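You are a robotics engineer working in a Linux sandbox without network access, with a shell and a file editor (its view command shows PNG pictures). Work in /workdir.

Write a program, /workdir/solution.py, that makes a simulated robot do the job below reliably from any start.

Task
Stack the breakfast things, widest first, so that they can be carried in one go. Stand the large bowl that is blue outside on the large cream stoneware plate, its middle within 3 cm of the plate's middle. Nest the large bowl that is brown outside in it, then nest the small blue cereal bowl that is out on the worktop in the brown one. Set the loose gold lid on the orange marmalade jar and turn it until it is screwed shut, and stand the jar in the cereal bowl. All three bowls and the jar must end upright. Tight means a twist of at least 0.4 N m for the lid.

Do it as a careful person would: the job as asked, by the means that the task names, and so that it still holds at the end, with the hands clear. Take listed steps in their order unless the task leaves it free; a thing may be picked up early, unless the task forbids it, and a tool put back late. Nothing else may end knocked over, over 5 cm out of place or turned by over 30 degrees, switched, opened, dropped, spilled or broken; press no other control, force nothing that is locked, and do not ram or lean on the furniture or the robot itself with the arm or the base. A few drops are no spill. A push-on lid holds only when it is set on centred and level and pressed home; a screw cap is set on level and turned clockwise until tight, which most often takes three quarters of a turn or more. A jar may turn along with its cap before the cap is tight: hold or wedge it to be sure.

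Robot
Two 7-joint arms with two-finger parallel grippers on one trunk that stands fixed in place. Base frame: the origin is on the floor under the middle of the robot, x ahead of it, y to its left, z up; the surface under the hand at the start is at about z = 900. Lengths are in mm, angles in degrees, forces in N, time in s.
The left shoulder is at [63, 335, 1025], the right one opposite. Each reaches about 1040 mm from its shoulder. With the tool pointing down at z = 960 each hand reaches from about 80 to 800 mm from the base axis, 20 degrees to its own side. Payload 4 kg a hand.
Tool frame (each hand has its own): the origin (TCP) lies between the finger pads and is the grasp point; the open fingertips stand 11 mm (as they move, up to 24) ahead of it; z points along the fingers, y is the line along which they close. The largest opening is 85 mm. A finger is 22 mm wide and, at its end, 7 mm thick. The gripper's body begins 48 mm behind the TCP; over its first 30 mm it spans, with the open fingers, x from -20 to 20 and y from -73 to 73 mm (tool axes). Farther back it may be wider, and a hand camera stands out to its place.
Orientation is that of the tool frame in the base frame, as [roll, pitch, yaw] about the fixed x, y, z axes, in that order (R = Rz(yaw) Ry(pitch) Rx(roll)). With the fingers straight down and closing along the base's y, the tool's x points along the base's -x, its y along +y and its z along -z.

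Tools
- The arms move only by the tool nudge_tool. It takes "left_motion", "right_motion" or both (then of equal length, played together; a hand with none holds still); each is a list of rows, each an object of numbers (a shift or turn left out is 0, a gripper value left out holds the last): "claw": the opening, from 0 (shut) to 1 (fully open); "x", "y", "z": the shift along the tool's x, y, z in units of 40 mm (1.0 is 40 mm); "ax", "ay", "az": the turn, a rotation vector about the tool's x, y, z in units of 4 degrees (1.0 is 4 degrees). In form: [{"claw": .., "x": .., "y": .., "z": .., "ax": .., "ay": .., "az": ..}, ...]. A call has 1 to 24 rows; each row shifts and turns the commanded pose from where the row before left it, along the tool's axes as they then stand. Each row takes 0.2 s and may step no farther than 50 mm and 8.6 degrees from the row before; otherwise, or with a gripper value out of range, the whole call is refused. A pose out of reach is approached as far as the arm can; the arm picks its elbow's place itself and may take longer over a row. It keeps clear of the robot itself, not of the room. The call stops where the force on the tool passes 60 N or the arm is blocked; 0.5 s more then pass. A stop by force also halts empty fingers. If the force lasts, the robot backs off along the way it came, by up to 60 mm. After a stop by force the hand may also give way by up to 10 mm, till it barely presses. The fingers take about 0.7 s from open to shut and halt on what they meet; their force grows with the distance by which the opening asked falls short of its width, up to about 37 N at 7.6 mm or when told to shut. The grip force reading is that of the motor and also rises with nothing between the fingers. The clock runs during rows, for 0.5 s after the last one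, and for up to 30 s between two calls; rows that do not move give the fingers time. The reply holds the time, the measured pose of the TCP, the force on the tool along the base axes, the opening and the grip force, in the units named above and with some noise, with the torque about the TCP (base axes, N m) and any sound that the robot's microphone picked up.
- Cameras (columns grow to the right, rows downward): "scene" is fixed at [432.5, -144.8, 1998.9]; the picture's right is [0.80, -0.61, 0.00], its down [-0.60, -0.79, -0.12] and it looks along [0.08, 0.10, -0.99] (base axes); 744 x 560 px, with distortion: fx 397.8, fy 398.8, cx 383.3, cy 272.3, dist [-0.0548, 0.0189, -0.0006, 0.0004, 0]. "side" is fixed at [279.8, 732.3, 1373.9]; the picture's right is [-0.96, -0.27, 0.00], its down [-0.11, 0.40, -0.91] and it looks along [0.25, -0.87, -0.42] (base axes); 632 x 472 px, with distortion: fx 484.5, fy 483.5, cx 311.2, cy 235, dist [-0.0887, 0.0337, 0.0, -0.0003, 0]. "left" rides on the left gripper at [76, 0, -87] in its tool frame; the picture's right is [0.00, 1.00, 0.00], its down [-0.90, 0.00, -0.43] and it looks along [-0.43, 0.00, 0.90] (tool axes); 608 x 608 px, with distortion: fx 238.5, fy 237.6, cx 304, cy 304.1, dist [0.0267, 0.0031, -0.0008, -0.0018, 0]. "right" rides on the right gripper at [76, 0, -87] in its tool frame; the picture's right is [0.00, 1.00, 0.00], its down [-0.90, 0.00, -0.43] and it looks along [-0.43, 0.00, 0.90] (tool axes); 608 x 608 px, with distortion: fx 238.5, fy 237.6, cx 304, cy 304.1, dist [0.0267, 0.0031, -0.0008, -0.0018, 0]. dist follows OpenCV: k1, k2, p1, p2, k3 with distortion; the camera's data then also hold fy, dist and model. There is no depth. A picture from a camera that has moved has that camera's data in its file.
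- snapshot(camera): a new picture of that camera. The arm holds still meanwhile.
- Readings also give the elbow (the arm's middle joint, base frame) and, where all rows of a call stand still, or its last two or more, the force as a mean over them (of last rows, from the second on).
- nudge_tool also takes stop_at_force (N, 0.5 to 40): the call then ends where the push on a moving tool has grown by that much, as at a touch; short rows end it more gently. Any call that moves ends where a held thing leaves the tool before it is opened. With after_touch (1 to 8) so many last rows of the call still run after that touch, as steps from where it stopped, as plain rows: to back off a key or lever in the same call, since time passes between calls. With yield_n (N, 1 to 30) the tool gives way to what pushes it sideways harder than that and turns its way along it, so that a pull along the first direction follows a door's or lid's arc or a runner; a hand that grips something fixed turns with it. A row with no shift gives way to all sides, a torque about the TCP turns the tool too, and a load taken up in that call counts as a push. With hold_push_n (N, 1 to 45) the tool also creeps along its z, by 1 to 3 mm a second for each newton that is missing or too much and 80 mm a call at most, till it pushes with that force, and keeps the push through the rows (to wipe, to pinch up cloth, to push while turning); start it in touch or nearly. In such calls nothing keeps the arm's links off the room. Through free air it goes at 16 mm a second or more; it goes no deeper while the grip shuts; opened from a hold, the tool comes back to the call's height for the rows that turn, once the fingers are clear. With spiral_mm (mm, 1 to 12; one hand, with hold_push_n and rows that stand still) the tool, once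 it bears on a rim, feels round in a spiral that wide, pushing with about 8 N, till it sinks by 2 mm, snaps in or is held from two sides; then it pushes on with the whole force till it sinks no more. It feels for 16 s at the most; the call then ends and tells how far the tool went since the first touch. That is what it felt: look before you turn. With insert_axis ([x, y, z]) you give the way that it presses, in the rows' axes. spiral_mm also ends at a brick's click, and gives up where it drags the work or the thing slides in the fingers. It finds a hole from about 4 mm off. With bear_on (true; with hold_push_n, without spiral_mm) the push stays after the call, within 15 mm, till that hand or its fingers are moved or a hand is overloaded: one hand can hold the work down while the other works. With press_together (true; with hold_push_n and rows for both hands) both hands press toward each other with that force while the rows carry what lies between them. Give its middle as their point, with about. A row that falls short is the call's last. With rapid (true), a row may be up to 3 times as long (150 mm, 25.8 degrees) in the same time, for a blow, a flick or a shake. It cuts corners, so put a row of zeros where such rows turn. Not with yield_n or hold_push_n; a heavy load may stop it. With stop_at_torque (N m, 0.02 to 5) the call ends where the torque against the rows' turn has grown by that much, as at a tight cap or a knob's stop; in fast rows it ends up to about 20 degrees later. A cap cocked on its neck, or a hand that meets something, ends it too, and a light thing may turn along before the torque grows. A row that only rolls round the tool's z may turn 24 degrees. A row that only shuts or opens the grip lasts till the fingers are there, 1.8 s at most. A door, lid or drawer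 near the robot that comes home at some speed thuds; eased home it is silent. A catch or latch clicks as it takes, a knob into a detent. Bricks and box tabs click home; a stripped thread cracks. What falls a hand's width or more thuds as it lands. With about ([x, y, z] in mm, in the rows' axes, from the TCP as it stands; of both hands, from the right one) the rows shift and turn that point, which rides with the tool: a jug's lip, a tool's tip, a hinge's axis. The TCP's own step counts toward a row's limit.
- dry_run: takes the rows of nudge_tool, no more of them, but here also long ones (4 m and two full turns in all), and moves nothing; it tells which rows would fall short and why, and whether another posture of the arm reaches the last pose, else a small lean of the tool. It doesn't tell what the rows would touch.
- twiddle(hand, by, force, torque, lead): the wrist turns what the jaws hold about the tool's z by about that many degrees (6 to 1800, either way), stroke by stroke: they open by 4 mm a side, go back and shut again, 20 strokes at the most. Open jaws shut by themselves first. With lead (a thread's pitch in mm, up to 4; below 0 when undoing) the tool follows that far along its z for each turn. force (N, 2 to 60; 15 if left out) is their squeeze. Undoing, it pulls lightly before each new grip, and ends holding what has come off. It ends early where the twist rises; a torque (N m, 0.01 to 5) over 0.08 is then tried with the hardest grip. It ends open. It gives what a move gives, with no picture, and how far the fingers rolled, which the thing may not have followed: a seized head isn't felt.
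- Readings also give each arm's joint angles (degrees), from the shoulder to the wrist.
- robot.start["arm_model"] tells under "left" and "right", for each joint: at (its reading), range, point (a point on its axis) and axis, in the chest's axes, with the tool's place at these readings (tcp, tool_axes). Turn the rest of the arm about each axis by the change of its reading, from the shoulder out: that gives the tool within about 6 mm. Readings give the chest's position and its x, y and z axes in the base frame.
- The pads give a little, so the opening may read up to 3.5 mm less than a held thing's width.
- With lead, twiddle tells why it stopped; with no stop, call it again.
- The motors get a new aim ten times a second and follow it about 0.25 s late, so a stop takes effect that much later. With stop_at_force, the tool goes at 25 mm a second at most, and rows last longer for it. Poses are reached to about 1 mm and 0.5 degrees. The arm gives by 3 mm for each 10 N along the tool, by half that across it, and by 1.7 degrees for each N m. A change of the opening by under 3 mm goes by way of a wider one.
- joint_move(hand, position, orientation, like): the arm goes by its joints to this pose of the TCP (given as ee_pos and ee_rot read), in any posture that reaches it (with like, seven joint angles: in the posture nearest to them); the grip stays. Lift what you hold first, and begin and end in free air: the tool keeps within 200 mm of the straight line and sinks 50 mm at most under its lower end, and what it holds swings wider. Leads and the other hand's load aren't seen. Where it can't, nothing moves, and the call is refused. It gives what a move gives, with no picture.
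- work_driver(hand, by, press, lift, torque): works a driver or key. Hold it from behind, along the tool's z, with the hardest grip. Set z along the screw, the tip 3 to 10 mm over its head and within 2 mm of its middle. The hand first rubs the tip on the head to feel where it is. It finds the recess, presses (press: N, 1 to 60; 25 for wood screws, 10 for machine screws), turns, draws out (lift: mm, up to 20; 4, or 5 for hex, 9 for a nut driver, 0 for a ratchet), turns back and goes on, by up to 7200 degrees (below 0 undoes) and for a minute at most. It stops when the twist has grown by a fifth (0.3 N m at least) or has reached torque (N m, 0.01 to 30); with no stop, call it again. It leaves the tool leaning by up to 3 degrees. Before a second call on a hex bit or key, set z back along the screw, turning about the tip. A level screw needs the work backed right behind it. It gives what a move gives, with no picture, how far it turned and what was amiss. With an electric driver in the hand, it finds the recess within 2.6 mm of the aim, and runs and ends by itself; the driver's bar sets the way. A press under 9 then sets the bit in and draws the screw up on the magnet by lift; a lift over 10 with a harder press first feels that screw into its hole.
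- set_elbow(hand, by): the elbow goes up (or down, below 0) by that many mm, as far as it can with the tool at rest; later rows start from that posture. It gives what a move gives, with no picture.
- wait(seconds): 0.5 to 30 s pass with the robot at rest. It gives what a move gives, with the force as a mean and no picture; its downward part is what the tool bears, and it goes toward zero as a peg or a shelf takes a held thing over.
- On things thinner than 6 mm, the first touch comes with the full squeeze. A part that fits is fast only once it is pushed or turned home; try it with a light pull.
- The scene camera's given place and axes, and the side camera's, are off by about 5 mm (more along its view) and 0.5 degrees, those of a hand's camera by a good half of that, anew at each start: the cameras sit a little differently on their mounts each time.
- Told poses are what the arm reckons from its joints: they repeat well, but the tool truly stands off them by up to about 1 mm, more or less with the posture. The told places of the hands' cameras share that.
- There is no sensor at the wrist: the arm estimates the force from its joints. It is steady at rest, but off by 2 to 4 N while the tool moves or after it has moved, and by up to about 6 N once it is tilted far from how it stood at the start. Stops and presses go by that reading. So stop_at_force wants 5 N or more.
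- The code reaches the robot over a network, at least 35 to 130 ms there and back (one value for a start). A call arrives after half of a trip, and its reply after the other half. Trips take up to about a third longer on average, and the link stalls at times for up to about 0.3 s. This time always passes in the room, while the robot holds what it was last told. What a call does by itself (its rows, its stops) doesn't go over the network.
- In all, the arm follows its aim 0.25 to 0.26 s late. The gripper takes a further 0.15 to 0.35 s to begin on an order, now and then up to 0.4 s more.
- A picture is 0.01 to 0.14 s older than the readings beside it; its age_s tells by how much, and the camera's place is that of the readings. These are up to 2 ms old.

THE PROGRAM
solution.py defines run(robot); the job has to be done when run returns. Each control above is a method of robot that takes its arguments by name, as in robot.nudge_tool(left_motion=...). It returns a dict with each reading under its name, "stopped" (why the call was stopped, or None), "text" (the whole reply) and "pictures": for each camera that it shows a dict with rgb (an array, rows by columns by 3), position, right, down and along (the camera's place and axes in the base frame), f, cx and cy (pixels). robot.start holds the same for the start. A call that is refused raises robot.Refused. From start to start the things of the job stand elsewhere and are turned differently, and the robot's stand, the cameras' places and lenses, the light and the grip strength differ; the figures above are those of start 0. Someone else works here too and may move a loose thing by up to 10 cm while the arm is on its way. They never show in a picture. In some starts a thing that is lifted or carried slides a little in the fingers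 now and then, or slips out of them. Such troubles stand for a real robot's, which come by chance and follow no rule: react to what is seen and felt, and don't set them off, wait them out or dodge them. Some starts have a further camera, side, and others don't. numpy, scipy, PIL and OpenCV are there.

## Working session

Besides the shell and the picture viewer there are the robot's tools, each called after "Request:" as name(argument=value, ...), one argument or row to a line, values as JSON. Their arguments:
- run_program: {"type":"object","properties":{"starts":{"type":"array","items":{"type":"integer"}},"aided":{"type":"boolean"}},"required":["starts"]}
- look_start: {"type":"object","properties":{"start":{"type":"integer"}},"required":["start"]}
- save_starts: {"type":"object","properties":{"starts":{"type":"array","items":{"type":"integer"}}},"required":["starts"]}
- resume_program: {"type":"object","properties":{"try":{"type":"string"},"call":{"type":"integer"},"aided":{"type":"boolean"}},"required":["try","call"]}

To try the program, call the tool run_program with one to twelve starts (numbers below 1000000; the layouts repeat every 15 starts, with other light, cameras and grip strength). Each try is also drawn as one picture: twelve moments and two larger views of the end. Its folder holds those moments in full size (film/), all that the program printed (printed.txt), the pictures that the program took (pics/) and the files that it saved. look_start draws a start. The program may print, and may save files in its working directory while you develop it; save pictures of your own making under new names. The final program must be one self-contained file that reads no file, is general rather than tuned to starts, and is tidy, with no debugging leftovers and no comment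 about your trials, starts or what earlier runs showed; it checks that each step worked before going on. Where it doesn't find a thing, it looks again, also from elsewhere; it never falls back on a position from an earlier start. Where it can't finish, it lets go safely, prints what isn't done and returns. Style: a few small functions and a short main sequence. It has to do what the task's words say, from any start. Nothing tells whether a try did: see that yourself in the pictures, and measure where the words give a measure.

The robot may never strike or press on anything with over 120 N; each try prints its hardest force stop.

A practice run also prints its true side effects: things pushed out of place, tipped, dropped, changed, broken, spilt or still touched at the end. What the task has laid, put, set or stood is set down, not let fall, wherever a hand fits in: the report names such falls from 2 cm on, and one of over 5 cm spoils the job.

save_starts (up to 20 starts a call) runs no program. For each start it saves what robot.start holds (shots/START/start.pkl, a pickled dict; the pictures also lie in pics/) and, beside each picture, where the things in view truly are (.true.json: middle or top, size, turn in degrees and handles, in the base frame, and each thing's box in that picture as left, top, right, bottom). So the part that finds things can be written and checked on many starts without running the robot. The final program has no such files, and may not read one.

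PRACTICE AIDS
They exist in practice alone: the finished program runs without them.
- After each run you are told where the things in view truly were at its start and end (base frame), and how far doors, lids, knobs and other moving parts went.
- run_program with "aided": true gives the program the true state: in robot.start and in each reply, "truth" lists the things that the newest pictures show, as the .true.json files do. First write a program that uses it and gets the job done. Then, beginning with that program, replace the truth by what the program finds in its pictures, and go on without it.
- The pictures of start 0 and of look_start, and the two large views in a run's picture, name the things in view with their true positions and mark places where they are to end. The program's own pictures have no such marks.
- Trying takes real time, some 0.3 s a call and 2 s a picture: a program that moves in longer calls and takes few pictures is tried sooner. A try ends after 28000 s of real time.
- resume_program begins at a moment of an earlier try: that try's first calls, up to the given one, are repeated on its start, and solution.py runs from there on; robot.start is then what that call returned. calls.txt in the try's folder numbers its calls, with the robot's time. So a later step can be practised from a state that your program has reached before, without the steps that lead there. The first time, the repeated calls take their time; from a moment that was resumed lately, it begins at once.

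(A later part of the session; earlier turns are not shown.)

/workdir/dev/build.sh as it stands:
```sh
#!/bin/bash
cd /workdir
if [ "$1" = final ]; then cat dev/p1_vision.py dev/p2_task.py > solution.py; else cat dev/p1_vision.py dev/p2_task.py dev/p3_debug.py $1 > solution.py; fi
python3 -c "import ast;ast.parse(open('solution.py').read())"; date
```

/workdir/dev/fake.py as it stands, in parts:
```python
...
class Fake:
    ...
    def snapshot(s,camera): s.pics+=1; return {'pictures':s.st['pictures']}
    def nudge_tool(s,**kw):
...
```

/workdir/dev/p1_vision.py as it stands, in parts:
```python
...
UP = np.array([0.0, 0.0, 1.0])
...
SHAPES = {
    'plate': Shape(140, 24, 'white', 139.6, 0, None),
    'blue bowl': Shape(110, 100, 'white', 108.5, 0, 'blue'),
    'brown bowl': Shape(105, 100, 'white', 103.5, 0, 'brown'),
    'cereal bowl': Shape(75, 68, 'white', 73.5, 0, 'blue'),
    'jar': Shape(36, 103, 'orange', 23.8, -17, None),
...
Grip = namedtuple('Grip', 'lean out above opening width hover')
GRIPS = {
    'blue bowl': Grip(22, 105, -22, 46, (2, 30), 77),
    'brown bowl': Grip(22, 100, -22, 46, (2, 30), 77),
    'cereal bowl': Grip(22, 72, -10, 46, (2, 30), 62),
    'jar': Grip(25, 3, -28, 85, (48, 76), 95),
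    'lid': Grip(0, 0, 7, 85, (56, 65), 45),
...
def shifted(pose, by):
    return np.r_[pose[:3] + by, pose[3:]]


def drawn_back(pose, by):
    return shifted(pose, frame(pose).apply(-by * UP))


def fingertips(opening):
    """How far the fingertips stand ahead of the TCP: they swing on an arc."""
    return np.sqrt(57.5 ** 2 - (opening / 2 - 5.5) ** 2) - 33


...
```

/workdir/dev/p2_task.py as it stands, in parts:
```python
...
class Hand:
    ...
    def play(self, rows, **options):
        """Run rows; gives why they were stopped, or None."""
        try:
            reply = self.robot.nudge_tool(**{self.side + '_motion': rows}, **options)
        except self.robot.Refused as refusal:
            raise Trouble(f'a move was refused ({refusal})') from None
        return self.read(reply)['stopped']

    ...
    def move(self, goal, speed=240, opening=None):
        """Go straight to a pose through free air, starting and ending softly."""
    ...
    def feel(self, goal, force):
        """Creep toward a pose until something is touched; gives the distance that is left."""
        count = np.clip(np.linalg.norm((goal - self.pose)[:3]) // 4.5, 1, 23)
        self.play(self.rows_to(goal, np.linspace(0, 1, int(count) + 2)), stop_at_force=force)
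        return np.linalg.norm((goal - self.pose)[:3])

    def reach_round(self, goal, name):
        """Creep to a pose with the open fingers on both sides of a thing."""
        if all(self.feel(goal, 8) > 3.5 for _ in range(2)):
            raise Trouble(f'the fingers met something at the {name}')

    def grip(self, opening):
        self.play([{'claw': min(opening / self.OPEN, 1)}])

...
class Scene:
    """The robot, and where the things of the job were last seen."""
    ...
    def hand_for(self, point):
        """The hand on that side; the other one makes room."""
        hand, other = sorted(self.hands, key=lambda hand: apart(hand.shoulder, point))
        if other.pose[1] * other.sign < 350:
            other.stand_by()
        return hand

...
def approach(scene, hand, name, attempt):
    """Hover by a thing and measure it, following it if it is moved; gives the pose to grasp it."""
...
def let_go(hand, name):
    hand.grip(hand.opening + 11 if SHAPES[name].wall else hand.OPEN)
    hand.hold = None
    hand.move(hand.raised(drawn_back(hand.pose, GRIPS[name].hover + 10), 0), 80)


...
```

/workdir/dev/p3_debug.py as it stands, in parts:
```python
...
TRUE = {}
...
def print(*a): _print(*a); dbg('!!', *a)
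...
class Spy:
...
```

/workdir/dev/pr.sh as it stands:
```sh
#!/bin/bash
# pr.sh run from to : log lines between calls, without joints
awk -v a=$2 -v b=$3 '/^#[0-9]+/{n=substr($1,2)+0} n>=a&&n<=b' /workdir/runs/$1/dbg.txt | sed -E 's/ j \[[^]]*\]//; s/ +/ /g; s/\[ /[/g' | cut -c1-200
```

```bash
cd /workdir && for r in 013_start1 013_start2 013_start3 013_start5 013_start7 013_start9 010_start4 010_start6; do echo == $r; grep -E "grip<pick_up|  H " runs/$r/dbg.txt | sed -E 's/ j \[[^]]*\]//; s/ +/ /g; s/\[ /[/g' | awk '/grip</{printf "\n  o %s f %s :", $(NF-1), $NF} / H /{for(i=1;i<=NF;i++) if($i=="tilt") printf " %s", $(i+1); if(!n[$2]++) printf "(%s)", $2}'; echo; done | cut -c1-150 | head -80; ls dev
```

```text
== 013_start1

  o 12.0 f 29.6 : 0(blue) 0 0 1 1
  o 13.7 f 29.2 : 1(brown) 1 1 1 7 7
  o 12.0 f 30.0 : 4(cereal) 4 4 4 12 12
  o 71.2 f 29.2 : 0(jar) 0 0 0
  o 60.1 f 29.7 : 0(lid) 0 0 0 0 0
  o 71.2 f 30.4 : 0(closed) 0 0 0 0 1 1
== 013_start2

  o 12.2 f 36.5 : 1(blue) 1 1 0 0
  o 12.5 f 36.0 : 4(brown) 3 3 3 3 8 8
  o 12.2 f 36.6 : 3(cereal) 3 3 3 11 12
  o 71.7 f 36.5 : 0(jar) 0 1
  o 60.2 f 36.9 : 0(lid) 0 0 0 0 0
== 013_start3

  o 13.1 f 38.5 : 2(blue) 2 2 2 1 0
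  o 13.6 f 38.2 : 1 1 0 0 0
  o 12.0 f 38.5 : 0(brown) 1 1 1 7 7
  o 10.9 f 38.5 : 3(cereal) 3 60
  o 12.0 f 38.9 : 4 4 4 3 12 12
  o 71.2 f 38.7 : 0(jar) 0 0
  o 60.0 f 38.8 : 0(lid) 0 0 0 0 0
  o 71.5 f 39.0 : 0(closed) 0 0 0 0 0
== 013_start5

  o 13.3 f 37.9 : 1(blue) 1 1 0 0
  o 13.9 f 37.4 : 0(brown) 1 3 3 7 7
  o 12.1 f 38.9 : 5(cereal) 5 5 5 13 13
  o 71.6 f 38.4 : 0(jar) 0 0
  o 60.1 f 38.9 : 0(lid) 0 0 0 0 0
  o 71.3 f 38.9 : 0(closed) 0 0 0 1 1
== 013_start7

  o 12.9 f 22.2 : 8(blue) 16
  o 13.7 f 21.8 : 9 16
  o 11.8 f 22.5 : 8 16
  o 11.8 f 22.3 : 8 16
  o 11.8 f 22.3 : 8 16
  o 14.1 f 22.2 : 9 16
  o 13.3 f 22.0 : 8 17
== 013_start9

  o 13.7 f 28.4 : 1(blue) 1 2 2 1
  o 12.1 f 27.9 : 0(brown) 1 1 1 8 7
  o 11.5 f 28.2 : 4(cereal) 4 4 4 13 14
  o 70.7 f 28.4 : 0(jar) 0 0
  o 59.9 f 29.2 : 0(lid) 0 0 0 0 0
  o 71.6 f 29.3 : 0(closed) 0 0 0 0 0
== 010_start4

  o 11.6 f 37.6 :
  o 14.1 f 36.5 :
  o 10.4 f 37.2 :
  o 55.7 f 37.5 :
  o 60.0 f 36.8 :
  o 61.6 f 37.6 :
  o 61.2 f 37.9 :
  o 60.4 f 37.5 :
  o 60.4 f 36.9 :
  o 60.4 f 38.0 :
  o 61.2 f 38.4 :
== 010_start6

  o 12.0 f 44.1 :
  o 12.4 f 43.8 :
  o 12.4 f 44.2 :
  o 10.8 f 44.9 :
  o 55.2 f 45.2 :
  o 60.0 f 45.2 :
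  o 60.8 f 44.8 :
  o 60.4 f 43.9 :
build.sh
cases.py
core0.py
e1.py
e2.py
e3.py
e4.py
e5.py
e6.py
e7.py
fake.py
held.py
mont.py
ov.py
p1_vision.py
p2_old.py
p2_old2.py
p2_task.py
p3_debug.py
pr.sh
show.sh
tv.py
util.py
v0.py
```

```bash
cd /workdir && cat dev/e6.py dev/e7.py; cat dev/fake.py | head -120
```

```text
def run(robot):
    r = Spy(robot); hand = Hand(r, 'right')
    def tr():
        r.snapshot(camera='right'); dbg('    ', _true('brown bowl'))
    for k in range(12):
        try: hand.move(shifted(hand.pose, 10 * UP), 80)
        except Trouble as t: dbg(t); tr(); break
        tr()
        if hand.opening < 1: break
    r.wait(seconds=2); tr()

def run(robot):
    r = Spy(robot); hand = Hand(r, 'right')
    def tr():
        t = r.snapshot(camera='scene')['truth']
        dbg('    ', _true('brown bowl'), _true('blue bowl'), _true('plate'))
    tr()
    p = np.array([331.4, -135.6, 1114.6]); h = hand.pose[5]
    hand.move(leaning(p, h), opening=0)
    hand.move(leaning([331, -136, 1090], h), 80)
    for z in (1078, 1070, 1062, 1056, 1050):
        hand.feel(leaning([329, -136, z], h), 12); tr()
    hand.move(shifted(hand.pose, 40 * UP), 50); tr()
# kinematic stand-in to catch plain coding errors before a real try
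import sys; sys.path.insert(0,'dev')
from util import load,truth
src=open('dev/p1_vision.py').read()+open('dev/p2_task.py').read()
exec(src)
class Fake:
    class Refused(Exception): pass
    def __init__(s,n): s.start=load(n); s.st=dict(s.start); s.t=0; s.calls=0; s.pics=0; s.turned=0
    def snapshot(s,camera): s.pics+=1; return {'pictures':s.st['pictures']}
    def nudge_tool(s,**kw):
        s.calls+=1; s.st['stopped']=None
        for h in('left','right'):
            rows=kw.get(h+'_motion')
            if not rows: continue
            assert len(rows)<=24
            p=np.array(s.st[h+'_ee_pos']);R=Rotation.from_euler('xyz',s.st[h+'_ee_rot'],degrees=True)
            if 'stop_at_force' in kw and s.st[h+'_finger_force']>0 and kw['stop_at_force']==6: rows=rows[:int(len(rows)*.65+.5)]
            for r in rows:
                d=np.array([r.get(k,0) for k in'xyz'])*40; a=np.array([r.get('a'+k,0) for k in'xyz'])*4
                assert np.linalg.norm(d)<=50 and (np.linalg.norm(a)<=8.6 or (not d.any() and not a[:2].any() and abs(a[2])<=24)),(d,a)
                p=p+R.apply(d);R=R*Rotation.from_rotvec(a,degrees=True); s.t+=.2
                w=np.linalg.norm(p-309.5*R.apply(UP)-[63,335 if h=='left' else -335,1025])
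                if not 270<w<728: print('REACH',h,p,w)
                if 'claw' in r:
                    o=r['claw']*85; z=R.apply(UP)[2]; s.t+=.6*(len(rows)==1)
                    if o==0: o=71 if z>-.5 else 61 if z<-.995 or abs(R.apply([0,1,0])[2])<.05 else 6
                    s.st[h+'_torque']=[0,0,0]; s.st[h+'_opening']=o; s.st[h+'_finger_force']=36*(r['claw']==0)
                if 'stop_at_torque' in kw:
                    s.turned+=a[2]
                    if s.turned>260: s.st['stopped']='the torque grew'; s.st[h+'_torque']=[0,0,s.st[h+'_torque'][2]]; break
                elif s.turned>260 and 0<a[2]<3: s.st[h+'_torque']=[0,0,s.st[h+'_torque'][2]+a[2]*.25]; o='left' if h=='right' else 'right'; s.st[o+'_torque']=[0,0,-s.st[h+'_torque'][2]]
            s.st[h+'_ee_pos']=p;s.st[h+'_ee_rot']=R.as_euler('xyz',degrees=True)
        s.t+=.6; s.last=s.st
        return s.st
_s=search
def search(views,name,middle,*a,**k): return _s(views,name,middle,*a,**k) if len(views)>1 and a[0][0]>300 else (np.r_[middle[:3],0,0],.8)
def measure(view,name,guess,doubt,placed=None,*a,**k):
    if placed: return placed(np.zeros(6))
    return np.array(guess[0])*[1,1,1,.4,.4]
dbg=print
for n in map(int,sys.argv[1:]):
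    f=Fake(n); run(f); print(n,'time',round(f.t),'calls',f.calls,'pics',f.pics)
```

```bash
cd /workdir && cat > solution.py <<'E'
def run(robot):
    r = robot.nudge_tool(left_motion=[{'claw':0}], right_motion=[{'claw':0}])
    r = robot.wait(seconds=1)
    print('GRIP', r['left_finger_force'], r['right_finger_force'], r['left_opening'])
E
```

```text
(no output)
```

Request:
run_program(
  starts=[7,8,10,11,12,13,14,15,16,17,18,19],
  aided=true,
)

```text
start 7: the program ran to its end; ended at 3 s after 2 calls; force stops 0; side effects: none; picture: runs/014_start7/film.png
truly, at the start (base frame, mm): serving bowl middle [420.0, 220.0, 950.0], turned -90.0 degrees; large stoneware plate middle [440.0, -50.0, 912.0], turned -90.0 degrees; serving bowl middle [375.0, -347.0, 950.0], turned -174.0 degrees; serving bowl top [420.0, 220.0, 908.0], turned -90.0 degrees; cereal bowl middle [788.0, 169.0, 934.0], turned 80.0 degrees; serving bowl brown top [375.0, -347.0, 908.0], turned -174.0 degrees; orange marmalade jar middle [630.0, 40.0, 951.0], turned -90.0 degrees; dirty bowl top [788.0, 169.0, 908.0], turned 80.0 degrees; mug middle [400.0, 432.0, 947.0], turned -90.0 degrees; lid middle [630.0, 180.0, 907.0], turned -90.0 degrees
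truly, at the end (base frame, mm): serving bowl middle [420.0, 220.0, 950.0], turned -90.0 degrees; large stoneware plate middle [440.0, -50.0, 912.0], turned -90.0 degrees; serving bowl middle [375.0, -347.0, 950.0], turned -174.0 degrees; serving bowl top [420.0, 220.0, 908.0], turned -90.0 degrees; cereal bowl middle [788.0, 169.0, 934.0], turned 80.0 degrees; serving bowl brown top [375.0, -347.0, 908.0], turned -174.0 degrees; orange marmalade jar middle [630.0, 40.0, 951.0], turned -90.0 degrees; dirty bowl top [788.0, 169.0, 908.0], turned 80.0 degrees; mug middle [400.0, 432.0, 947.0], turned -90.0 degrees; lid middle [630.0, 180.0, 907.0], turned -90.0 degrees
GRIP 18.2 18.7 0.0

start 8: the program ran to its end; ended at 3 s after 2 calls; force stops 0; side effects: none; picture: runs/014_start8/film.png
truly, at the start (base frame, mm): serving bowl middle [377.0, 232.0, 950.0], turned -88.0 degrees; large stoneware plate middle [440.0, -50.0, 912.0], turned -90.0 degrees; serving bowl middle [405.0, -319.0, 950.0], turned 7.0 degrees; serving bowl top [377.0, 232.0, 908.0], turned -88.0 degrees; cereal bowl middle [790.0, 158.0, 934.0], turned 21.0 degrees; serving bowl brown top [405.0, -319.0, 908.0], turned 7.0 degrees; orange marmalade jar middle [630.0, 40.0, 951.0], turned -90.0 degrees; dirty bowl top [790.0, 158.0, 908.0], turned 21.0 degrees; mug middle [400.0, 432.0, 947.0], turned -90.0 degrees; lid middle [630.0, 180.0, 907.0], turned -90.0 degrees
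truly, at the end (base frame, mm): serving bowl middle [377.0, 232.0, 950.0], turned -88.0 degrees; large stoneware plate middle [440.0, -50.0, 912.0], turned -90.0 degrees; serving bowl middle [405.0, -319.0, 950.0], turned 7.0 degrees; serving bowl top [377.0, 232.0, 908.0], turned -88.0 degrees; cereal bowl middle [790.0, 158.0, 934.0], turned 21.0 degrees; serving bowl brown top [405.0, -319.0, 908.0], turned 7.0 degrees; orange marmalade jar middle [630.0, 40.0, 951.0], turned -90.0 degrees; dirty bowl top [790.0, 158.0, 908.0], turned 21.0 degrees; mug middle [400.0, 432.0, 947.0], turned -90.0 degrees; lid middle [630.0, 180.0, 907.0], turned -90.0 degrees
GRIP 28.3 19.0 0.0

start 10: the program ran to its end; ended at 3 s after 2 calls; force stops 0; side effects: none; picture: runs/014_start10/film.png
truly, at the start (base frame, mm): serving bowl middle [370.0, 220.0, 950.0], turned -90.0 degrees; large stoneware plate middle [390.0, -50.0, 912.0], turned -90.0 degrees; serving bowl middle [367.0, -397.0, 950.0], turned -97.0 degrees; serving bowl top [370.0, 220.0, 908.0], turned -90.0 degrees; cereal bowl middle [745.0, 163.0, 934.0], turned -122.0 degrees; serving bowl brown top [367.0, -397.0, 908.0], turned -97.0 degrees; orange marmalade jar middle [580.0, 40.0, 951.0], turned -90.0 degrees; dirty bowl top [745.0, 163.0, 908.0], turned -122.0 degrees; mug middle [350.0, 432.0, 947.0], turned -90.0 degrees; lid middle [580.0, 180.0, 907.0], turned -90.0 degrees; notepad middle [547.0, -420.0, 904.0], turned -90.0 degrees
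truly, at the end (base frame, mm): serving bowl middle [370.0, 220.0, 950.0], turned -90.0 degrees; large stoneware plate middle [390.0, -50.0, 912.0], turned -90.0 degrees; serving bowl middle [367.0, -397.0, 950.0], turned -97.0 degrees; serving bowl top [370.0, 220.0, 908.0], turned -90.0 degrees; cereal bowl middle [745.0, 163.0, 934.0], turned -122.0 degrees; serving bowl brown top [367.0, -397.0, 908.0], turned -97.0 degrees; orange marmalade jar middle [580.0, 40.0, 951.0], turned -90.0 degrees; dirty bowl top [745.0, 163.0, 908.0], turned -122.0 degrees; mug middle [350.0, 432.0, 947.0], turned -90.0 degrees; lid middle [580.0, 180.0, 907.0], turned -90.0 degrees; notepad middle [547.0, -420.0, 904.0], turned -90.0 degrees
GRIP 21.1 19.5 0.0

start 11: the program ran to its end; ended at 4 s after 2 calls; force stops 0; side effects: none; picture: runs/014_start11/film.png
truly, at the start (base frame, mm): serving bowl middle [415.0, 149.0, 950.0], turned -83.0 degrees; large stoneware plate middle [433.0, -158.0, 912.0], turned -177.0 degrees; serving bowl middle [399.0, -437.0, 950.0], turned 98.0 degrees; serving bowl top [415.0, 149.0, 908.0], turned -83.0 degrees; cereal bowl middle [821.0, 94.0, 934.0], turned -177.0 degrees; serving bowl brown top [399.0, -437.0, 908.0], turned 98.0 degrees; orange marmalade jar middle [630.0, -10.0, 951.0], turned -90.0 degrees; dirty bowl top [821.0, 94.0, 908.0], turned -177.0 degrees; mug middle [400.0, 382.0, 947.0], turned -90.0 degrees; lid middle [630.0, 130.0, 907.0], turned -90.0 degrees
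truly, at the end (base frame, mm): serving bowl middle [415.0, 149.0, 950.0], turned -83.0 degrees; large stoneware plate middle [433.0, -158.0, 912.0], turned -177.0 degrees; serving bowl middle [399.0, -437.0, 950.0], turned 98.0 degrees; serving bowl top [415.0, 149.0, 908.0], turned -83.0 degrees; cereal bowl middle [821.0, 94.0, 934.0], turned -177.0 degrees; serving bowl brown top [399.0, -437.0, 908.0], turned 98.0 degrees; orange marmalade jar middle [630.0, -10.0, 951.0], turned -90.0 degrees; dirty bowl top [821.0, 94.0, 908.0], turned -177.0 degrees; mug middle [400.0, 382.0, 947.0], turned -90.0 degrees; lid middle [630.0, 130.0, 907.0], turned -90.0 degrees
GRIP 16.6 15.4 0.0

start 12: the program ran to its end; ended at 3 s after 2 calls; force stops 0; side effects: none; picture: runs/014_start12/film.png
truly, at the start (base frame, mm): serving bowl middle [370.0, 220.0, 950.0], turned -90.0 degrees; large stoneware plate middle [390.0, -50.0, 912.0], turned -90.0 degrees; serving bowl middle [334.0, -385.0, 950.0], turned -2.0 degrees; serving bowl top [370.0, 220.0, 908.0], turned -90.0 degrees; cereal bowl middle [709.0, 168.0, 934.0], turned 175.0 degrees; serving bowl brown top [334.0, -385.0, 908.0], turned -2.0 degrees; orange marmalade jar middle [580.0, 40.0, 951.0], turned -90.0 degrees; dirty bowl top [709.0, 168.0, 908.0], turned 175.0 degrees; lid middle [580.0, 180.0, 907.0], turned -90.0 degrees; mug middle [350.0, 432.0, 947.0], turned -90.0 degrees; notepad middle [547.0, -420.0, 904.0], turned -90.0 degrees
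truly, at the end (base frame, mm): serving bowl middle [370.0, 220.0, 950.0], turned -90.0 degrees; large stoneware plate middle [390.0, -50.0, 912.0], turned -90.0 degrees; serving bowl middle [334.0, -385.0, 950.0], turned -2.0 degrees; serving bowl top [370.0, 220.0, 908.0], turned -90.0 degrees; cereal bowl middle [709.0, 168.0, 934.0], turned 175.0 degrees; serving bowl brown top [334.0, -385.0, 908.0], turned -2.0 degrees; orange marmalade jar middle [580.0, 40.0, 951.0], turned -90.0 degrees; dirty bowl top [709.0, 168.0, 908.0], turned 175.0 degrees; lid middle [580.0, 180.0, 907.0], turned -90.0 degrees; mug middle [350.0, 432.0, 947.0], turned -90.0 degrees; notepad middle [547.0, -420.0, 904.0], turned -90.0 degrees
GRIP 24.7 17.7 0.0

start 13: the program ran to its end; ended at 3 s after 2 calls; force stops 0; side effects: none; picture: runs/014_start13/film.png
truly, at the start (base frame, mm): serving bowl middle [450.0, 262.0, 950.0], turned 1.0 degrees; large stoneware plate middle [490.0, 0.0, 912.0], turned -90.0 degrees; serving bowl middle [446.0, -333.0, 950.0], turned -113.0 degrees; serving bowl top [450.0, 262.0, 908.0], turned 1.0 degrees; cereal bowl middle [875.0, 220.0, 934.0], turned -90.0 degrees; serving bowl brown top [446.0, -333.0, 908.0], turned -113.0 degrees; orange marmalade jar middle [680.0, 90.0, 951.0], turned -90.0 degrees; dirty bowl top [875.0, 220.0, 908.0], turned -90.0 degrees; mug middle [450.0, 482.0, 947.0], turned -90.0 degrees
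truly, at the end (base frame, mm): serving bowl middle [450.0, 262.0, 950.0], turned 1.0 degrees; large stoneware plate middle [490.0, 0.0, 912.0], turned -90.0 degrees; serving bowl middle [446.0, -333.0, 950.0], turned -113.0 degrees; serving bowl top [450.0, 262.0, 908.0], turned 1.0 degrees; cereal bowl middle [875.0, 220.0, 934.0], turned -90.0 degrees; serving bowl brown top [446.0, -333.0, 908.0], turned -113.0 degrees; orange marmalade jar middle [680.0, 90.0, 951.0], turned -90.0 degrees; dirty bowl top [875.0, 220.0, 908.0], turned -90.0 degrees; mug middle [450.0, 482.0, 947.0], turned -90.0 degrees
GRIP 17.2 17.2 0.0

start 14: the program ran to its end; ended at 3 s after 2 calls; force stops 0; side effects: none; picture: runs/014_start14/film.png
truly, at the start (base frame, mm): serving bowl middle [396.0, 170.0, 950.0], turned -180.0 degrees; large stoneware plate middle [440.0, -100.0, 912.0], turned -90.0 degrees; serving bowl middle [394.0, -396.0, 950.0], turned -94.0 degrees; serving bowl top [396.0, 170.0, 908.0], turned -180.0 degrees; cereal bowl middle [799.0, 126.0, 934.0], turned 69.0 degrees; serving bowl brown top [394.0, -396.0, 908.0], turned -94.0 degrees; orange marmalade jar middle [630.0, -10.0, 951.0], turned -90.0 degrees; dirty bowl top [799.0, 126.0, 908.0], turned 69.0 degrees; mug middle [400.0, 382.0, 947.0], turned -90.0 degrees; lid middle [630.0, 130.0, 907.0], turned -90.0 degrees
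truly, at the end (base frame, mm): serving bowl middle [396.0, 170.0, 950.0], turned -180.0 degrees; large stoneware plate middle [440.0, -100.0, 912.0], turned -90.0 degrees; serving bowl middle [394.0, -396.0, 950.0], turned -94.0 degrees; serving bowl top [396.0, 170.0, 908.0], turned -180.0 degrees; cereal bowl middle [799.0, 126.0, 934.0], turned 69.0 degrees; serving bowl brown top [394.0, -396.0, 908.0], turned -94.0 degrees; orange marmalade jar middle [630.0, -10.0, 951.0], turned -90.0 degrees; dirty bowl top [799.0, 126.0, 908.0], turned 69.0 degrees; mug middle [400.0, 382.0, 947.0], turned -90.0 degrees; lid middle [630.0, 130.0, 907.0], turned -90.0 degrees
GRIP 18.0 17.6 0.0

start 15: the program ran to its end; ended at 3 s after 2 calls; force stops 0; side effects: none; picture: runs/014_start15/film.png
truly, at the start (base frame, mm): serving bowl middle [420.0, 170.0, 950.0], turned -90.0 degrees; large stoneware plate middle [440.0, -100.0, 912.0], turned -90.0 degrees; serving bowl middle [420.0, -380.0, 950.0], turned -90.0 degrees; serving bowl top [420.0, 170.0, 908.0], turned -90.0 degrees; cereal bowl middle [821.0, 100.0, 934.0], turned -83.0 degrees; serving bowl brown top [420.0, -380.0, 908.0], turned -90.0 degrees; orange marmalade jar middle [630.0, -10.0, 951.0], turned -90.0 degrees; dirty bowl top [821.0, 100.0, 908.0], turned -83.0 degrees; mug middle [400.0, 382.0, 947.0], turned -90.0 degrees; lid middle [630.0, 130.0, 907.0], turned -90.0 degrees
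truly, at the end (base frame, mm): serving bowl middle [420.0, 170.0, 950.0], turned -90.0 degrees; large stoneware plate middle [440.0, -100.0, 912.0], turned -90.0 degrees; serving bowl middle [420.0, -380.0, 950.0], turned -90.0 degrees; serving bowl top [420.0, 170.0, 908.0], turned -90.0 degrees; cereal bowl middle [821.0, 100.0, 934.0], turned -83.0 degrees; serving bowl brown top [420.0, -380.0, 908.0], turned -90.0 degrees; orange marmalade jar middle [630.0, -10.0, 951.0], turned -90.0 degrees; dirty bowl top [821.0, 100.0, 908.0], turned -83.0 degrees; mug middle [400.0, 382.0, 947.0], turned -90.0 degrees; lid middle [630.0, 130.0, 907.0], turned -90.0 degrees
GRIP 32.3 32.7 0.0

start 16: the program ran to its end; ended at 3 s after 2 calls; force stops 0; side effects: none; picture: runs/014_start16/film.png
truly, at the start (base frame, mm): serving bowl middle [457.0, 231.0, 950.0], turned -91.0 degrees; large stoneware plate middle [427.0, -60.0, 912.0], turned 85.0 degrees; serving bowl middle [411.0, -441.0, 950.0], turned 9.0 degrees; serving bowl top [457.0, 231.0, 908.0], turned -91.0 degrees; cereal bowl middle [793.0, 174.0, 934.0], turned -88.0 degrees; serving bowl brown top [411.0, -441.0, 908.0], turned 9.0 degrees; orange marmalade jar middle [630.0, 40.0, 951.0], turned -90.0 degrees; dirty bowl top [793.0, 174.0, 908.0], turned -88.0 degrees; mug middle [400.0, 432.0, 947.0], turned -90.0 degrees; lid middle [630.0, 180.0, 907.0], turned -90.0 degrees
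truly, at the end (base frame, mm): serving bowl middle [457.0, 231.0, 950.0], turned -91.0 degrees; large stoneware plate middle [427.0, -60.0, 912.0], turned 85.0 degrees; serving bowl middle [411.0, -441.0, 950.0], turned 9.0 degrees; serving bowl top [457.0, 231.0, 908.0], turned -91.0 degrees; cereal bowl middle [793.0, 174.0, 934.0], turned -88.0 degrees; serving bowl brown top [411.0, -441.0, 908.0], turned 9.0 degrees; orange marmalade jar middle [630.0, 40.0, 951.0], turned -90.0 degrees; dirty bowl top [793.0, 174.0, 908.0], turned -88.0 degrees; mug middle [400.0, 432.0, 947.0], turned -90.0 degrees; lid middle [630.0, 180.0, 907.0], turned -90.0 degrees
GRIP 33.4 30.6 0.0

start 17: the program ran to its end; ended at 3 s after 2 calls; force stops 0; side effects: none; picture: runs/014_start17/film.png
truly, at the start (base frame, mm): serving bowl middle [470.0, 270.0, 950.0], turned -90.0 degrees; large stoneware plate middle [490.0, 0.0, 912.0], turned -90.0 degrees; serving bowl middle [470.0, -280.0, 950.0], turned -90.0 degrees; serving bowl top [470.0, 270.0, 908.0], turned -90.0 degrees; cereal bowl middle [808.0, 250.0, 934.0], turned 93.0 degrees; serving bowl brown top [470.0, -280.0, 908.0], turned -90.0 degrees; orange marmalade jar middle [680.0, 90.0, 951.0], turned -90.0 degrees; dirty bowl top [808.0, 250.0, 908.0], turned 93.0 degrees; mug middle [450.0, 482.0, 947.0], turned -90.0 degrees; lid middle [680.0, 230.0, 907.0], turned -90.0 degrees
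truly, at the end (base frame, mm): serving bowl middle [470.0, 270.0, 950.0], turned -90.0 degrees; large stoneware plate middle [490.0, 0.0, 912.0], turned -90.0 degrees; serving bowl middle [470.0, -280.0, 950.0], turned -90.0 degrees; serving bowl top [470.0, 270.0, 908.0], turned -90.0 degrees; cereal bowl middle [808.0, 250.0, 934.0], turned 93.0 degrees; serving bowl brown top [470.0, -280.0, 908.0], turned -90.0 degrees; orange marmalade jar middle [680.0, 90.0, 951.0], turned -90.0 degrees; dirty bowl top [808.0, 250.0, 908.0], turned 93.0 degrees; mug middle [450.0, 482.0, 947.0], turned -90.0 degrees; lid middle [680.0, 230.0, 907.0], turned -90.0 degrees
GRIP 23.7 26.0 0.0

start 18: the program ran to its end; ended at 3 s after 2 calls; force stops 0; side effects: none; picture: runs/014_start18/film.png
truly, at the start (base frame, mm): serving bowl middle [340.0, 183.0, 950.0], turned -95.0 degrees; large stoneware plate middle [390.0, -100.0, 912.0], turned -90.0 degrees; serving bowl middle [364.0, -439.0, 950.0], turned 95.0 degrees; serving bowl top [340.0, 183.0, 908.0], turned -95.0 degrees; cereal bowl middle [775.0, 120.0, 934.0], turned -90.0 degrees; serving bowl brown top [364.0, -439.0, 908.0], turned 95.0 degrees; orange marmalade jar middle [580.0, -10.0, 951.0], turned -90.0 degrees; dirty bowl top [775.0, 120.0, 908.0], turned -90.0 degrees; lid middle [580.0, 130.0, 907.0], turned -90.0 degrees; mug middle [350.0, 382.0, 947.0], turned -90.0 degrees
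truly, at the end (base frame, mm): serving bowl middle [340.0, 183.0, 950.0], turned -95.0 degrees; large stoneware plate middle [390.0, -100.0, 912.0], turned -90.0 degrees; serving bowl middle [364.0, -439.0, 950.0], turned 95.0 degrees; serving bowl top [340.0, 183.0, 908.0], turned -95.0 degrees; cereal bowl middle [775.0, 120.0, 934.0], turned -90.0 degrees; serving bowl brown top [364.0, -439.0, 908.0], turned 95.0 degrees; orange marmalade jar middle [580.0, -10.0, 951.0], turned -90.0 degrees; dirty bowl top [775.0, 120.0, 908.0], turned -90.0 degrees; lid middle [580.0, 130.0, 907.0], turned -90.0 degrees; mug middle [350.0, 382.0, 947.0], turned -90.0 degrees
GRIP 29.9 29.8 0.0

start 19: the program ran to its end; ended at 3 s after 2 calls; force stops 0; side effects: none; picture: runs/014_start19/film.png
truly, at the start (base frame, mm): serving bowl middle [470.0, 220.0, 950.0], turned -90.0 degrees; large stoneware plate middle [468.0, -63.0, 912.0], turned 88.0 degrees; serving bowl middle [450.0, -415.0, 950.0], turned -176.0 degrees; serving bowl top [470.0, 220.0, 908.0], turned -90.0 degrees; cereal bowl middle [850.0, 154.0, 934.0], turned 162.0 degrees; serving bowl brown top [450.0, -415.0, 908.0], turned -176.0 degrees; orange marmalade jar middle [680.0, 40.0, 951.0], turned -90.0 degrees; dirty bowl top [850.0, 154.0, 908.0], turned 162.0 degrees; mug middle [450.0, 432.0, 947.0], turned -90.0 degrees
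truly, at the end (base frame, mm): serving bowl middle [470.0, 220.0, 950.0], turned -90.0 degrees; large stoneware plate middle [468.0, -63.0, 912.0], turned 88.0 degrees; serving bowl middle [450.0, -415.0, 950.0], turned -176.0 degrees; serving bowl top [470.0, 220.0, 908.0], turned -90.0 degrees; cereal bowl middle [850.0, 154.0, 934.0], turned 162.0 degrees; serving bowl brown top [450.0, -415.0, 908.0], turned -176.0 degrees; orange marmalade jar middle [680.0, 40.0, 951.0], turned -90.0 degrees; dirty bowl top [850.0, 154.0, 908.0], turned 162.0 degrees; mug middle [450.0, 432.0, 947.0], turned -90.0 degrees
GRIP 25.5 24.1 0.0
```

```bash
cd /workdir && for r in 013_start1 013_start9 013_start5; do echo == $r; n=$(grep -E "r feel<set_down" runs/$r/dbg.txt | head -1 | sed -E 's/^#([0-9]+).*/\1/'); dev/pr.sh $r $((n-2)) $((n+22)) | grep -vE "^ S |move<press" | cut -c1-170; done
```

```text
== 013_start1
#52 snap right
 H brown bowl [429.7 -57.9 1066.3 -3.6 6. ] -> [429.8 -57.5 1066.2 -3.6 5.9] seen 0.37 match 1.00 n1 TRUE [424 -62 1015] top 1065.0 tilt 7 yaw 13.0
#53 89.0 r move<carry [338.8 -106.8 1044.1] F [0.3 -0.4 -6.3] Tz -0.07 o 13.7 28.3 
#54 90.5 r feel<set_down [339.5 -107. 1034.3] F [-0.5 -1.3 -3.7] Tz -0.07 o 13.7 28.7 TOUCH 
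#55 91.6 r feel<set_down [339.2 -107.2 1034.2] F [0.5 -0.5 -3.3] Tz -0.21 o 13.7 28.5 TOUCH 
#56 92.8 r grip<let_go [340.5 -105.7 1035.6] F [1.3 -0.7 3.1] Tz -0.15 o 25.2 0.1 
#57 95.1 r move<let_go [319.5 -117.4 1117.9] F [0.5 -0.9 -0.7] Tz -0.32 o 25.2 0.2 
#58 snap right
 M brown bowl [429.6 -57.5 1044.5 -3.5 6.4] -> [429.4 -58. 1037.2 -4.3 6.7] seen 0.82 match 0.97 n1 TRUE [422 -63 986] top 1036.0 tilt 8 yaw 13.0
#61 100.5 r feel<press_level [345.5 -111.9 1062. ] F [-0.5 -1.1 2.3] Tz 0.09 o 0.0 22.3 TOUCH 
#65 snap right
 M brown bowl [429.4 -58. 1037.2 -4.3 6.7] -> [424.5 -60.4 1036.1 -9.1 15.3] seen 0.75 match 0.99 n27 TRUE [411 -70 986] top 1036.0 tilt 18 yaw 12.0
#68 109.7 r feel<press_level [340. -110.8 1070.3] F [0.1 -0.9 1.1] Tz -0.21 o 0.0 22.8 TOUCH 
#72 snap right
 M brown bowl [424.5 -60.4 1036.1 -9.1 15.3] -> [422. -61.5 1037.9 -2.3 5. ] seen 0.76 match 0.98 n1 TRUE [416 -65 987] top 1037.0 tilt 6 yaw 13.0
#75 117.8 r feel<press_level [331.2 -102. 1062.4] F [1.4 -1.1 1.1] Tz -0.13 o 0.0 22.4 TOUCH 
== 013_start9
#49 snap right
 H brown bowl [389. -54. 1063.9 -3.3 6.2] -> [389.1 -54.2 1063.1 -3.3 6.2] seen 0.38 match 1.00 n1 TRUE [383 -55 1015] top 1065.0 tilt 7 yaw -84.0
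#50 81.7 r move<carry [298.1 -97.2 1043. ] F [0.7 -1.4 -7.3] Tz 0.12 o 12.4 27.8 
#51 83.2 r feel<set_down [298.1 -98. 1033.4] F [0.7 -1.3 -4.3] Tz 0.15 o 12.4 27.4 TOUCH 
#52 84.2 r feel<set_down [297.6 -97.6 1033.4] F [1.3 -1.5 -4.7] Tz 0.14 o 12.4 27.7 TOUCH 
#53 85.9 r grip<let_go [298.2 -96.4 1034.4] F [0.2 -0.8 3.1] Tz 0.08 o 23.2 0.4 
#54 89.0 r move<let_go [278.1 -107.7 1116.8] F [3. -2.6 -0.6] Tz 0.06 o 23.2 0.0 
#55 snap right
 M brown bowl [388.6 -53.8 1043.6 -3.3 6.2] -> [388.1 -55.1 1033.1 -2.2 5.9] seen 0.82 match 1.00 n1 TRUE [382 -55 985] top 1035.0 tilt 7 yaw -84.0
#58 93.1 r feel<press_level [293.8 -90. 1060.1] F [1.6 -1.2 0.5] Tz 0.13 o 0.0 23.0 TOUCH 
#62 snap right
 M brown bowl [388.1 -55.1 1033.1 -2.2 5.9] -> [388.9 -54.9 1032.5 0.5 0.6] seen 0.79 match 0.98 n1 TRUE [388 -52 984] top 1034.0 tilt 1 yaw -83.0
#63 99.3 r move<travel [361.2 -370.2 1220.6] F [2.1 -0.3 0.7] Tz 0.13 o 0.0 23.4 
#64 102.3 l move<travel [656.1 197.5 1109.5] F [0.6 0.1 1.4] Tz -0.04 o 46.4 0.0 
#65 104.5 l move<travel [655.7 198.9 1016.1] F [2.2 1.9 -0.8] Tz -0.08 o 46.4 0.0 
#66 snap left
 M cereal bowl [742. 158. 968. 0. 0.] -> [746.2 156.6 967. -0.9 -0.9] seen 0.82 match 0.98 n1 TRUE [748 157 934] top 968.0 tilt 0 yaw 170.0
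#67 105.8 l move<pick_up [667. 193.6 993. ] F [0.3 1.7 -0.9] Tz 0.11 o 46.4 0.0 
#68 108.3 l feel<<genexpr> [681.1 187.3 954.6] F [-1.2 3. -0.3] Tz 0.14 o 46.4 0.1 
#69 111.0 l grip<pick_up [681.1 186.8 955.9] F [0.6 1.1 -1.7] Tz 0.01 o 11.5 28.2 
#70 112.1 l move<carry [680.4 186. 976.2] F [2.3 1.1 -4.7] Tz -0.11 o 11.5 28.8 
#71 snap left
 H cereal bowl [745.5 155.9 987.6 -0.9 -1.2] -> [743.3 155.7 992.3 -2.9 -4. ] seen 0.62 match 0.93 n1 TRUE [747 154 960] top 994.0 tilt 4 yaw 168.0
#72 114.0 l move<carry [680.2 186.6 1000.6] F [1.5 1.5 -6. ] Tz 0.0 o 11.5 28.6 
#73 snap left
 H cereal bowl [743.1 156.3 1016.9 -2.9 -4.1] -> [743.2 156.4 1017.1 -3. -3.7] seen 0.62 match 0.93 n1 TRUE [747 155 984] top 1018.0 tilt 4 yaw 168.0
== 013_start5
#46 snap right
 H brown bowl [391.7 -50.1 1065.5 -3.1 6.6] -> [391.5 -50.2 1065.5 -3.1 6.6] seen 0.33 match 0.97 n1 TRUE [385 -53 1016] top 1066.0 tilt 7 yaw -99.0
#47 79.9 r move<carry [296.8 -92.3 1046.4] F [0.8 1.4 -4.2] Tz 0.06 o 13.9 38.0 
#48 81.5 r feel<set_down [296.7 -93.3 1034.5] F [1.8 0.3 -6.5] Tz 0.13 o 13.9 37.2 TOUCH 
#49 82.5 r feel<set_down [295.9 -93.1 1034.2] F [1.6 0.5 -4.2] Tz 0.05 o 13.9 37.7 TOUCH 
#50 84.6 r grip<let_go [297.5 -91.4 1034.3] F [1.5 0.2 -1.1] Tz 0.09 o 24.5 0.1 
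#51 87.0 r move<let_go [274.8 -96.8 1118.5] F [1.5 -0.7 -0.4] Tz -0.07 o 24.5 0.1 
#52 snap right
 M brown bowl [389.8 -51.1 1043.9 -2.9 6.4] -> [386.8 -52.9 1034.4 -7.4 17.7] seen 0.80 match 1.00 n27 TRUE [371 -59 987] top 1037.0 tilt 19 yaw -99.0
#55 92.9 r feel<press_level [295.7 -91.1 1062.4] F [1.9 1.9 1.8] Tz 0.26 o 0.0 31.4 TOUCH 
#59 snap right
 M brown bowl [386.8 -52.9 1034.4 -7.4 17.7] -> [388. -52.8 1036.4 -1.7 3.1] seen 0.85 match 0.99 n1 TRUE [385 -54 987] top 1037.0 tilt 4 yaw -99.0
#60 99.0 r move<travel [359.7 -370.6 1221.2] F [1.4 1.4 1.1] Tz 0.07 o 0.0 31.3 
#61 102.3 l move<travel [637.9 219.2 1108.6] F [1.1 1.5 0.7] Tz -0.06 o 46.5 0.1 
#62 104.4 l move<travel [637.9 219.8 1016.3] F [0.7 1.2 -0.1] Tz 0.05 o 46.5 0.1 
#63 snap left
 M cereal bowl [724. 179. 968. 0. 0.] -> [728.6 179.1 968.8 -0.3 -1.3] seen 0.82 match 0.95 n1 TRUE [730 181 934] top 968.0 tilt 0 yaw 12.0
#64 105.5 l move<pick_up [649.1 215.3 993.9] F [0.5 1.6 0.5] Tz -0.04 o 46.5 0.0 
#65 107.9 l feel<<genexpr> [663.5 209.5 957.6] F [1.6 1.3 0.3] Tz -0.02 o 46.5 0.0 
#66 110.2 l grip<pick_up [663.5 210. 958.9] F [1.1 0.8 0.5] Tz -0.14 o 12.1 38.9 
#67 111.3 l move<carry [663.3 210.3 979.8] F [0.4 1.4 -2.5] Tz -0.13 o 12.1 38.9 
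#68 snap left
 H cereal bowl [728.4 179.4 989.7 -0.3 -1.3] -> [728.2 178. 994.8 -3.1 -5. ] seen 0.62 match 0.91 n1 TRUE [730 179 961] top 995.0 tilt 5 yaw 10.0
#69 113.3 l move<carry [662.9 210.2 1004.3] F [0.9 1.4 -1.7] Tz -0.16 o 12.1 38.9 
#70 snap left
 H cereal bowl [727.7 177.9 1019.7 -3.2 -5.2] -> [728.2 178.1 1019.8 -3.2 -4.9] seen 0.61 match 0.89 n1 TRUE [730 179 986] top 1020.0 tilt 5 yaw 10.0
```

```bash
cd /workdir && cat > dev/e8.py <<'E'

def run(robot):
    r = Spy(robot); scene = Scene(r)
    for name in ('blue bowl', 'brown bowl'):
        hand = scene.hand_for(scene.places[name])
        R = SHAPES[name].radius
        for d, lean, out in ((40, 30, -15), (34, 27, -11), (28, 25, -8), (22, 22, -5)):
            GRIPS[name] = Grip(lean, R + out, -d, 46, (2, 30), 55 + d)
            try:
                pose = approach(scene, hand, name, 0)
                hand.move(drawn_back(pose, fingertips(hand.opening) + 8 + 1.1 * d), 100)
                hand.reach_round(pose, name)
                hand.grip(0); p0 = hand.pose
                line = f"{name} d{d} f{r.last[hand.side + '_finger_force']} o{hand.opening}"
                r.snapshot(camera=hand.side); line += f" t{TRUE[name]['tilt']} |"
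                for z in (20, 45, 70):
                    hand.move(shifted(p0, z * UP), 100); hand.play([{}] * 3); o = hand.opening; f = r.last[hand.side + '_contact_force'][2]
                    r.snapshot(camera=hand.side)
                    line += f" z{z}: o{o} t{TRUE[name]['tilt']} F{f};"
                    if TRUE[name]['tilt'] > 25: break
                print(line)
                hand.move(shifted(p0, 12 * UP), 40); hand.feel(p0, 12)
            except Trouble as t:
                print(d, t)
            let_go(hand, name)
E
dev/build.sh dev/e8.py
```

```text
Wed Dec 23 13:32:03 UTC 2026
```

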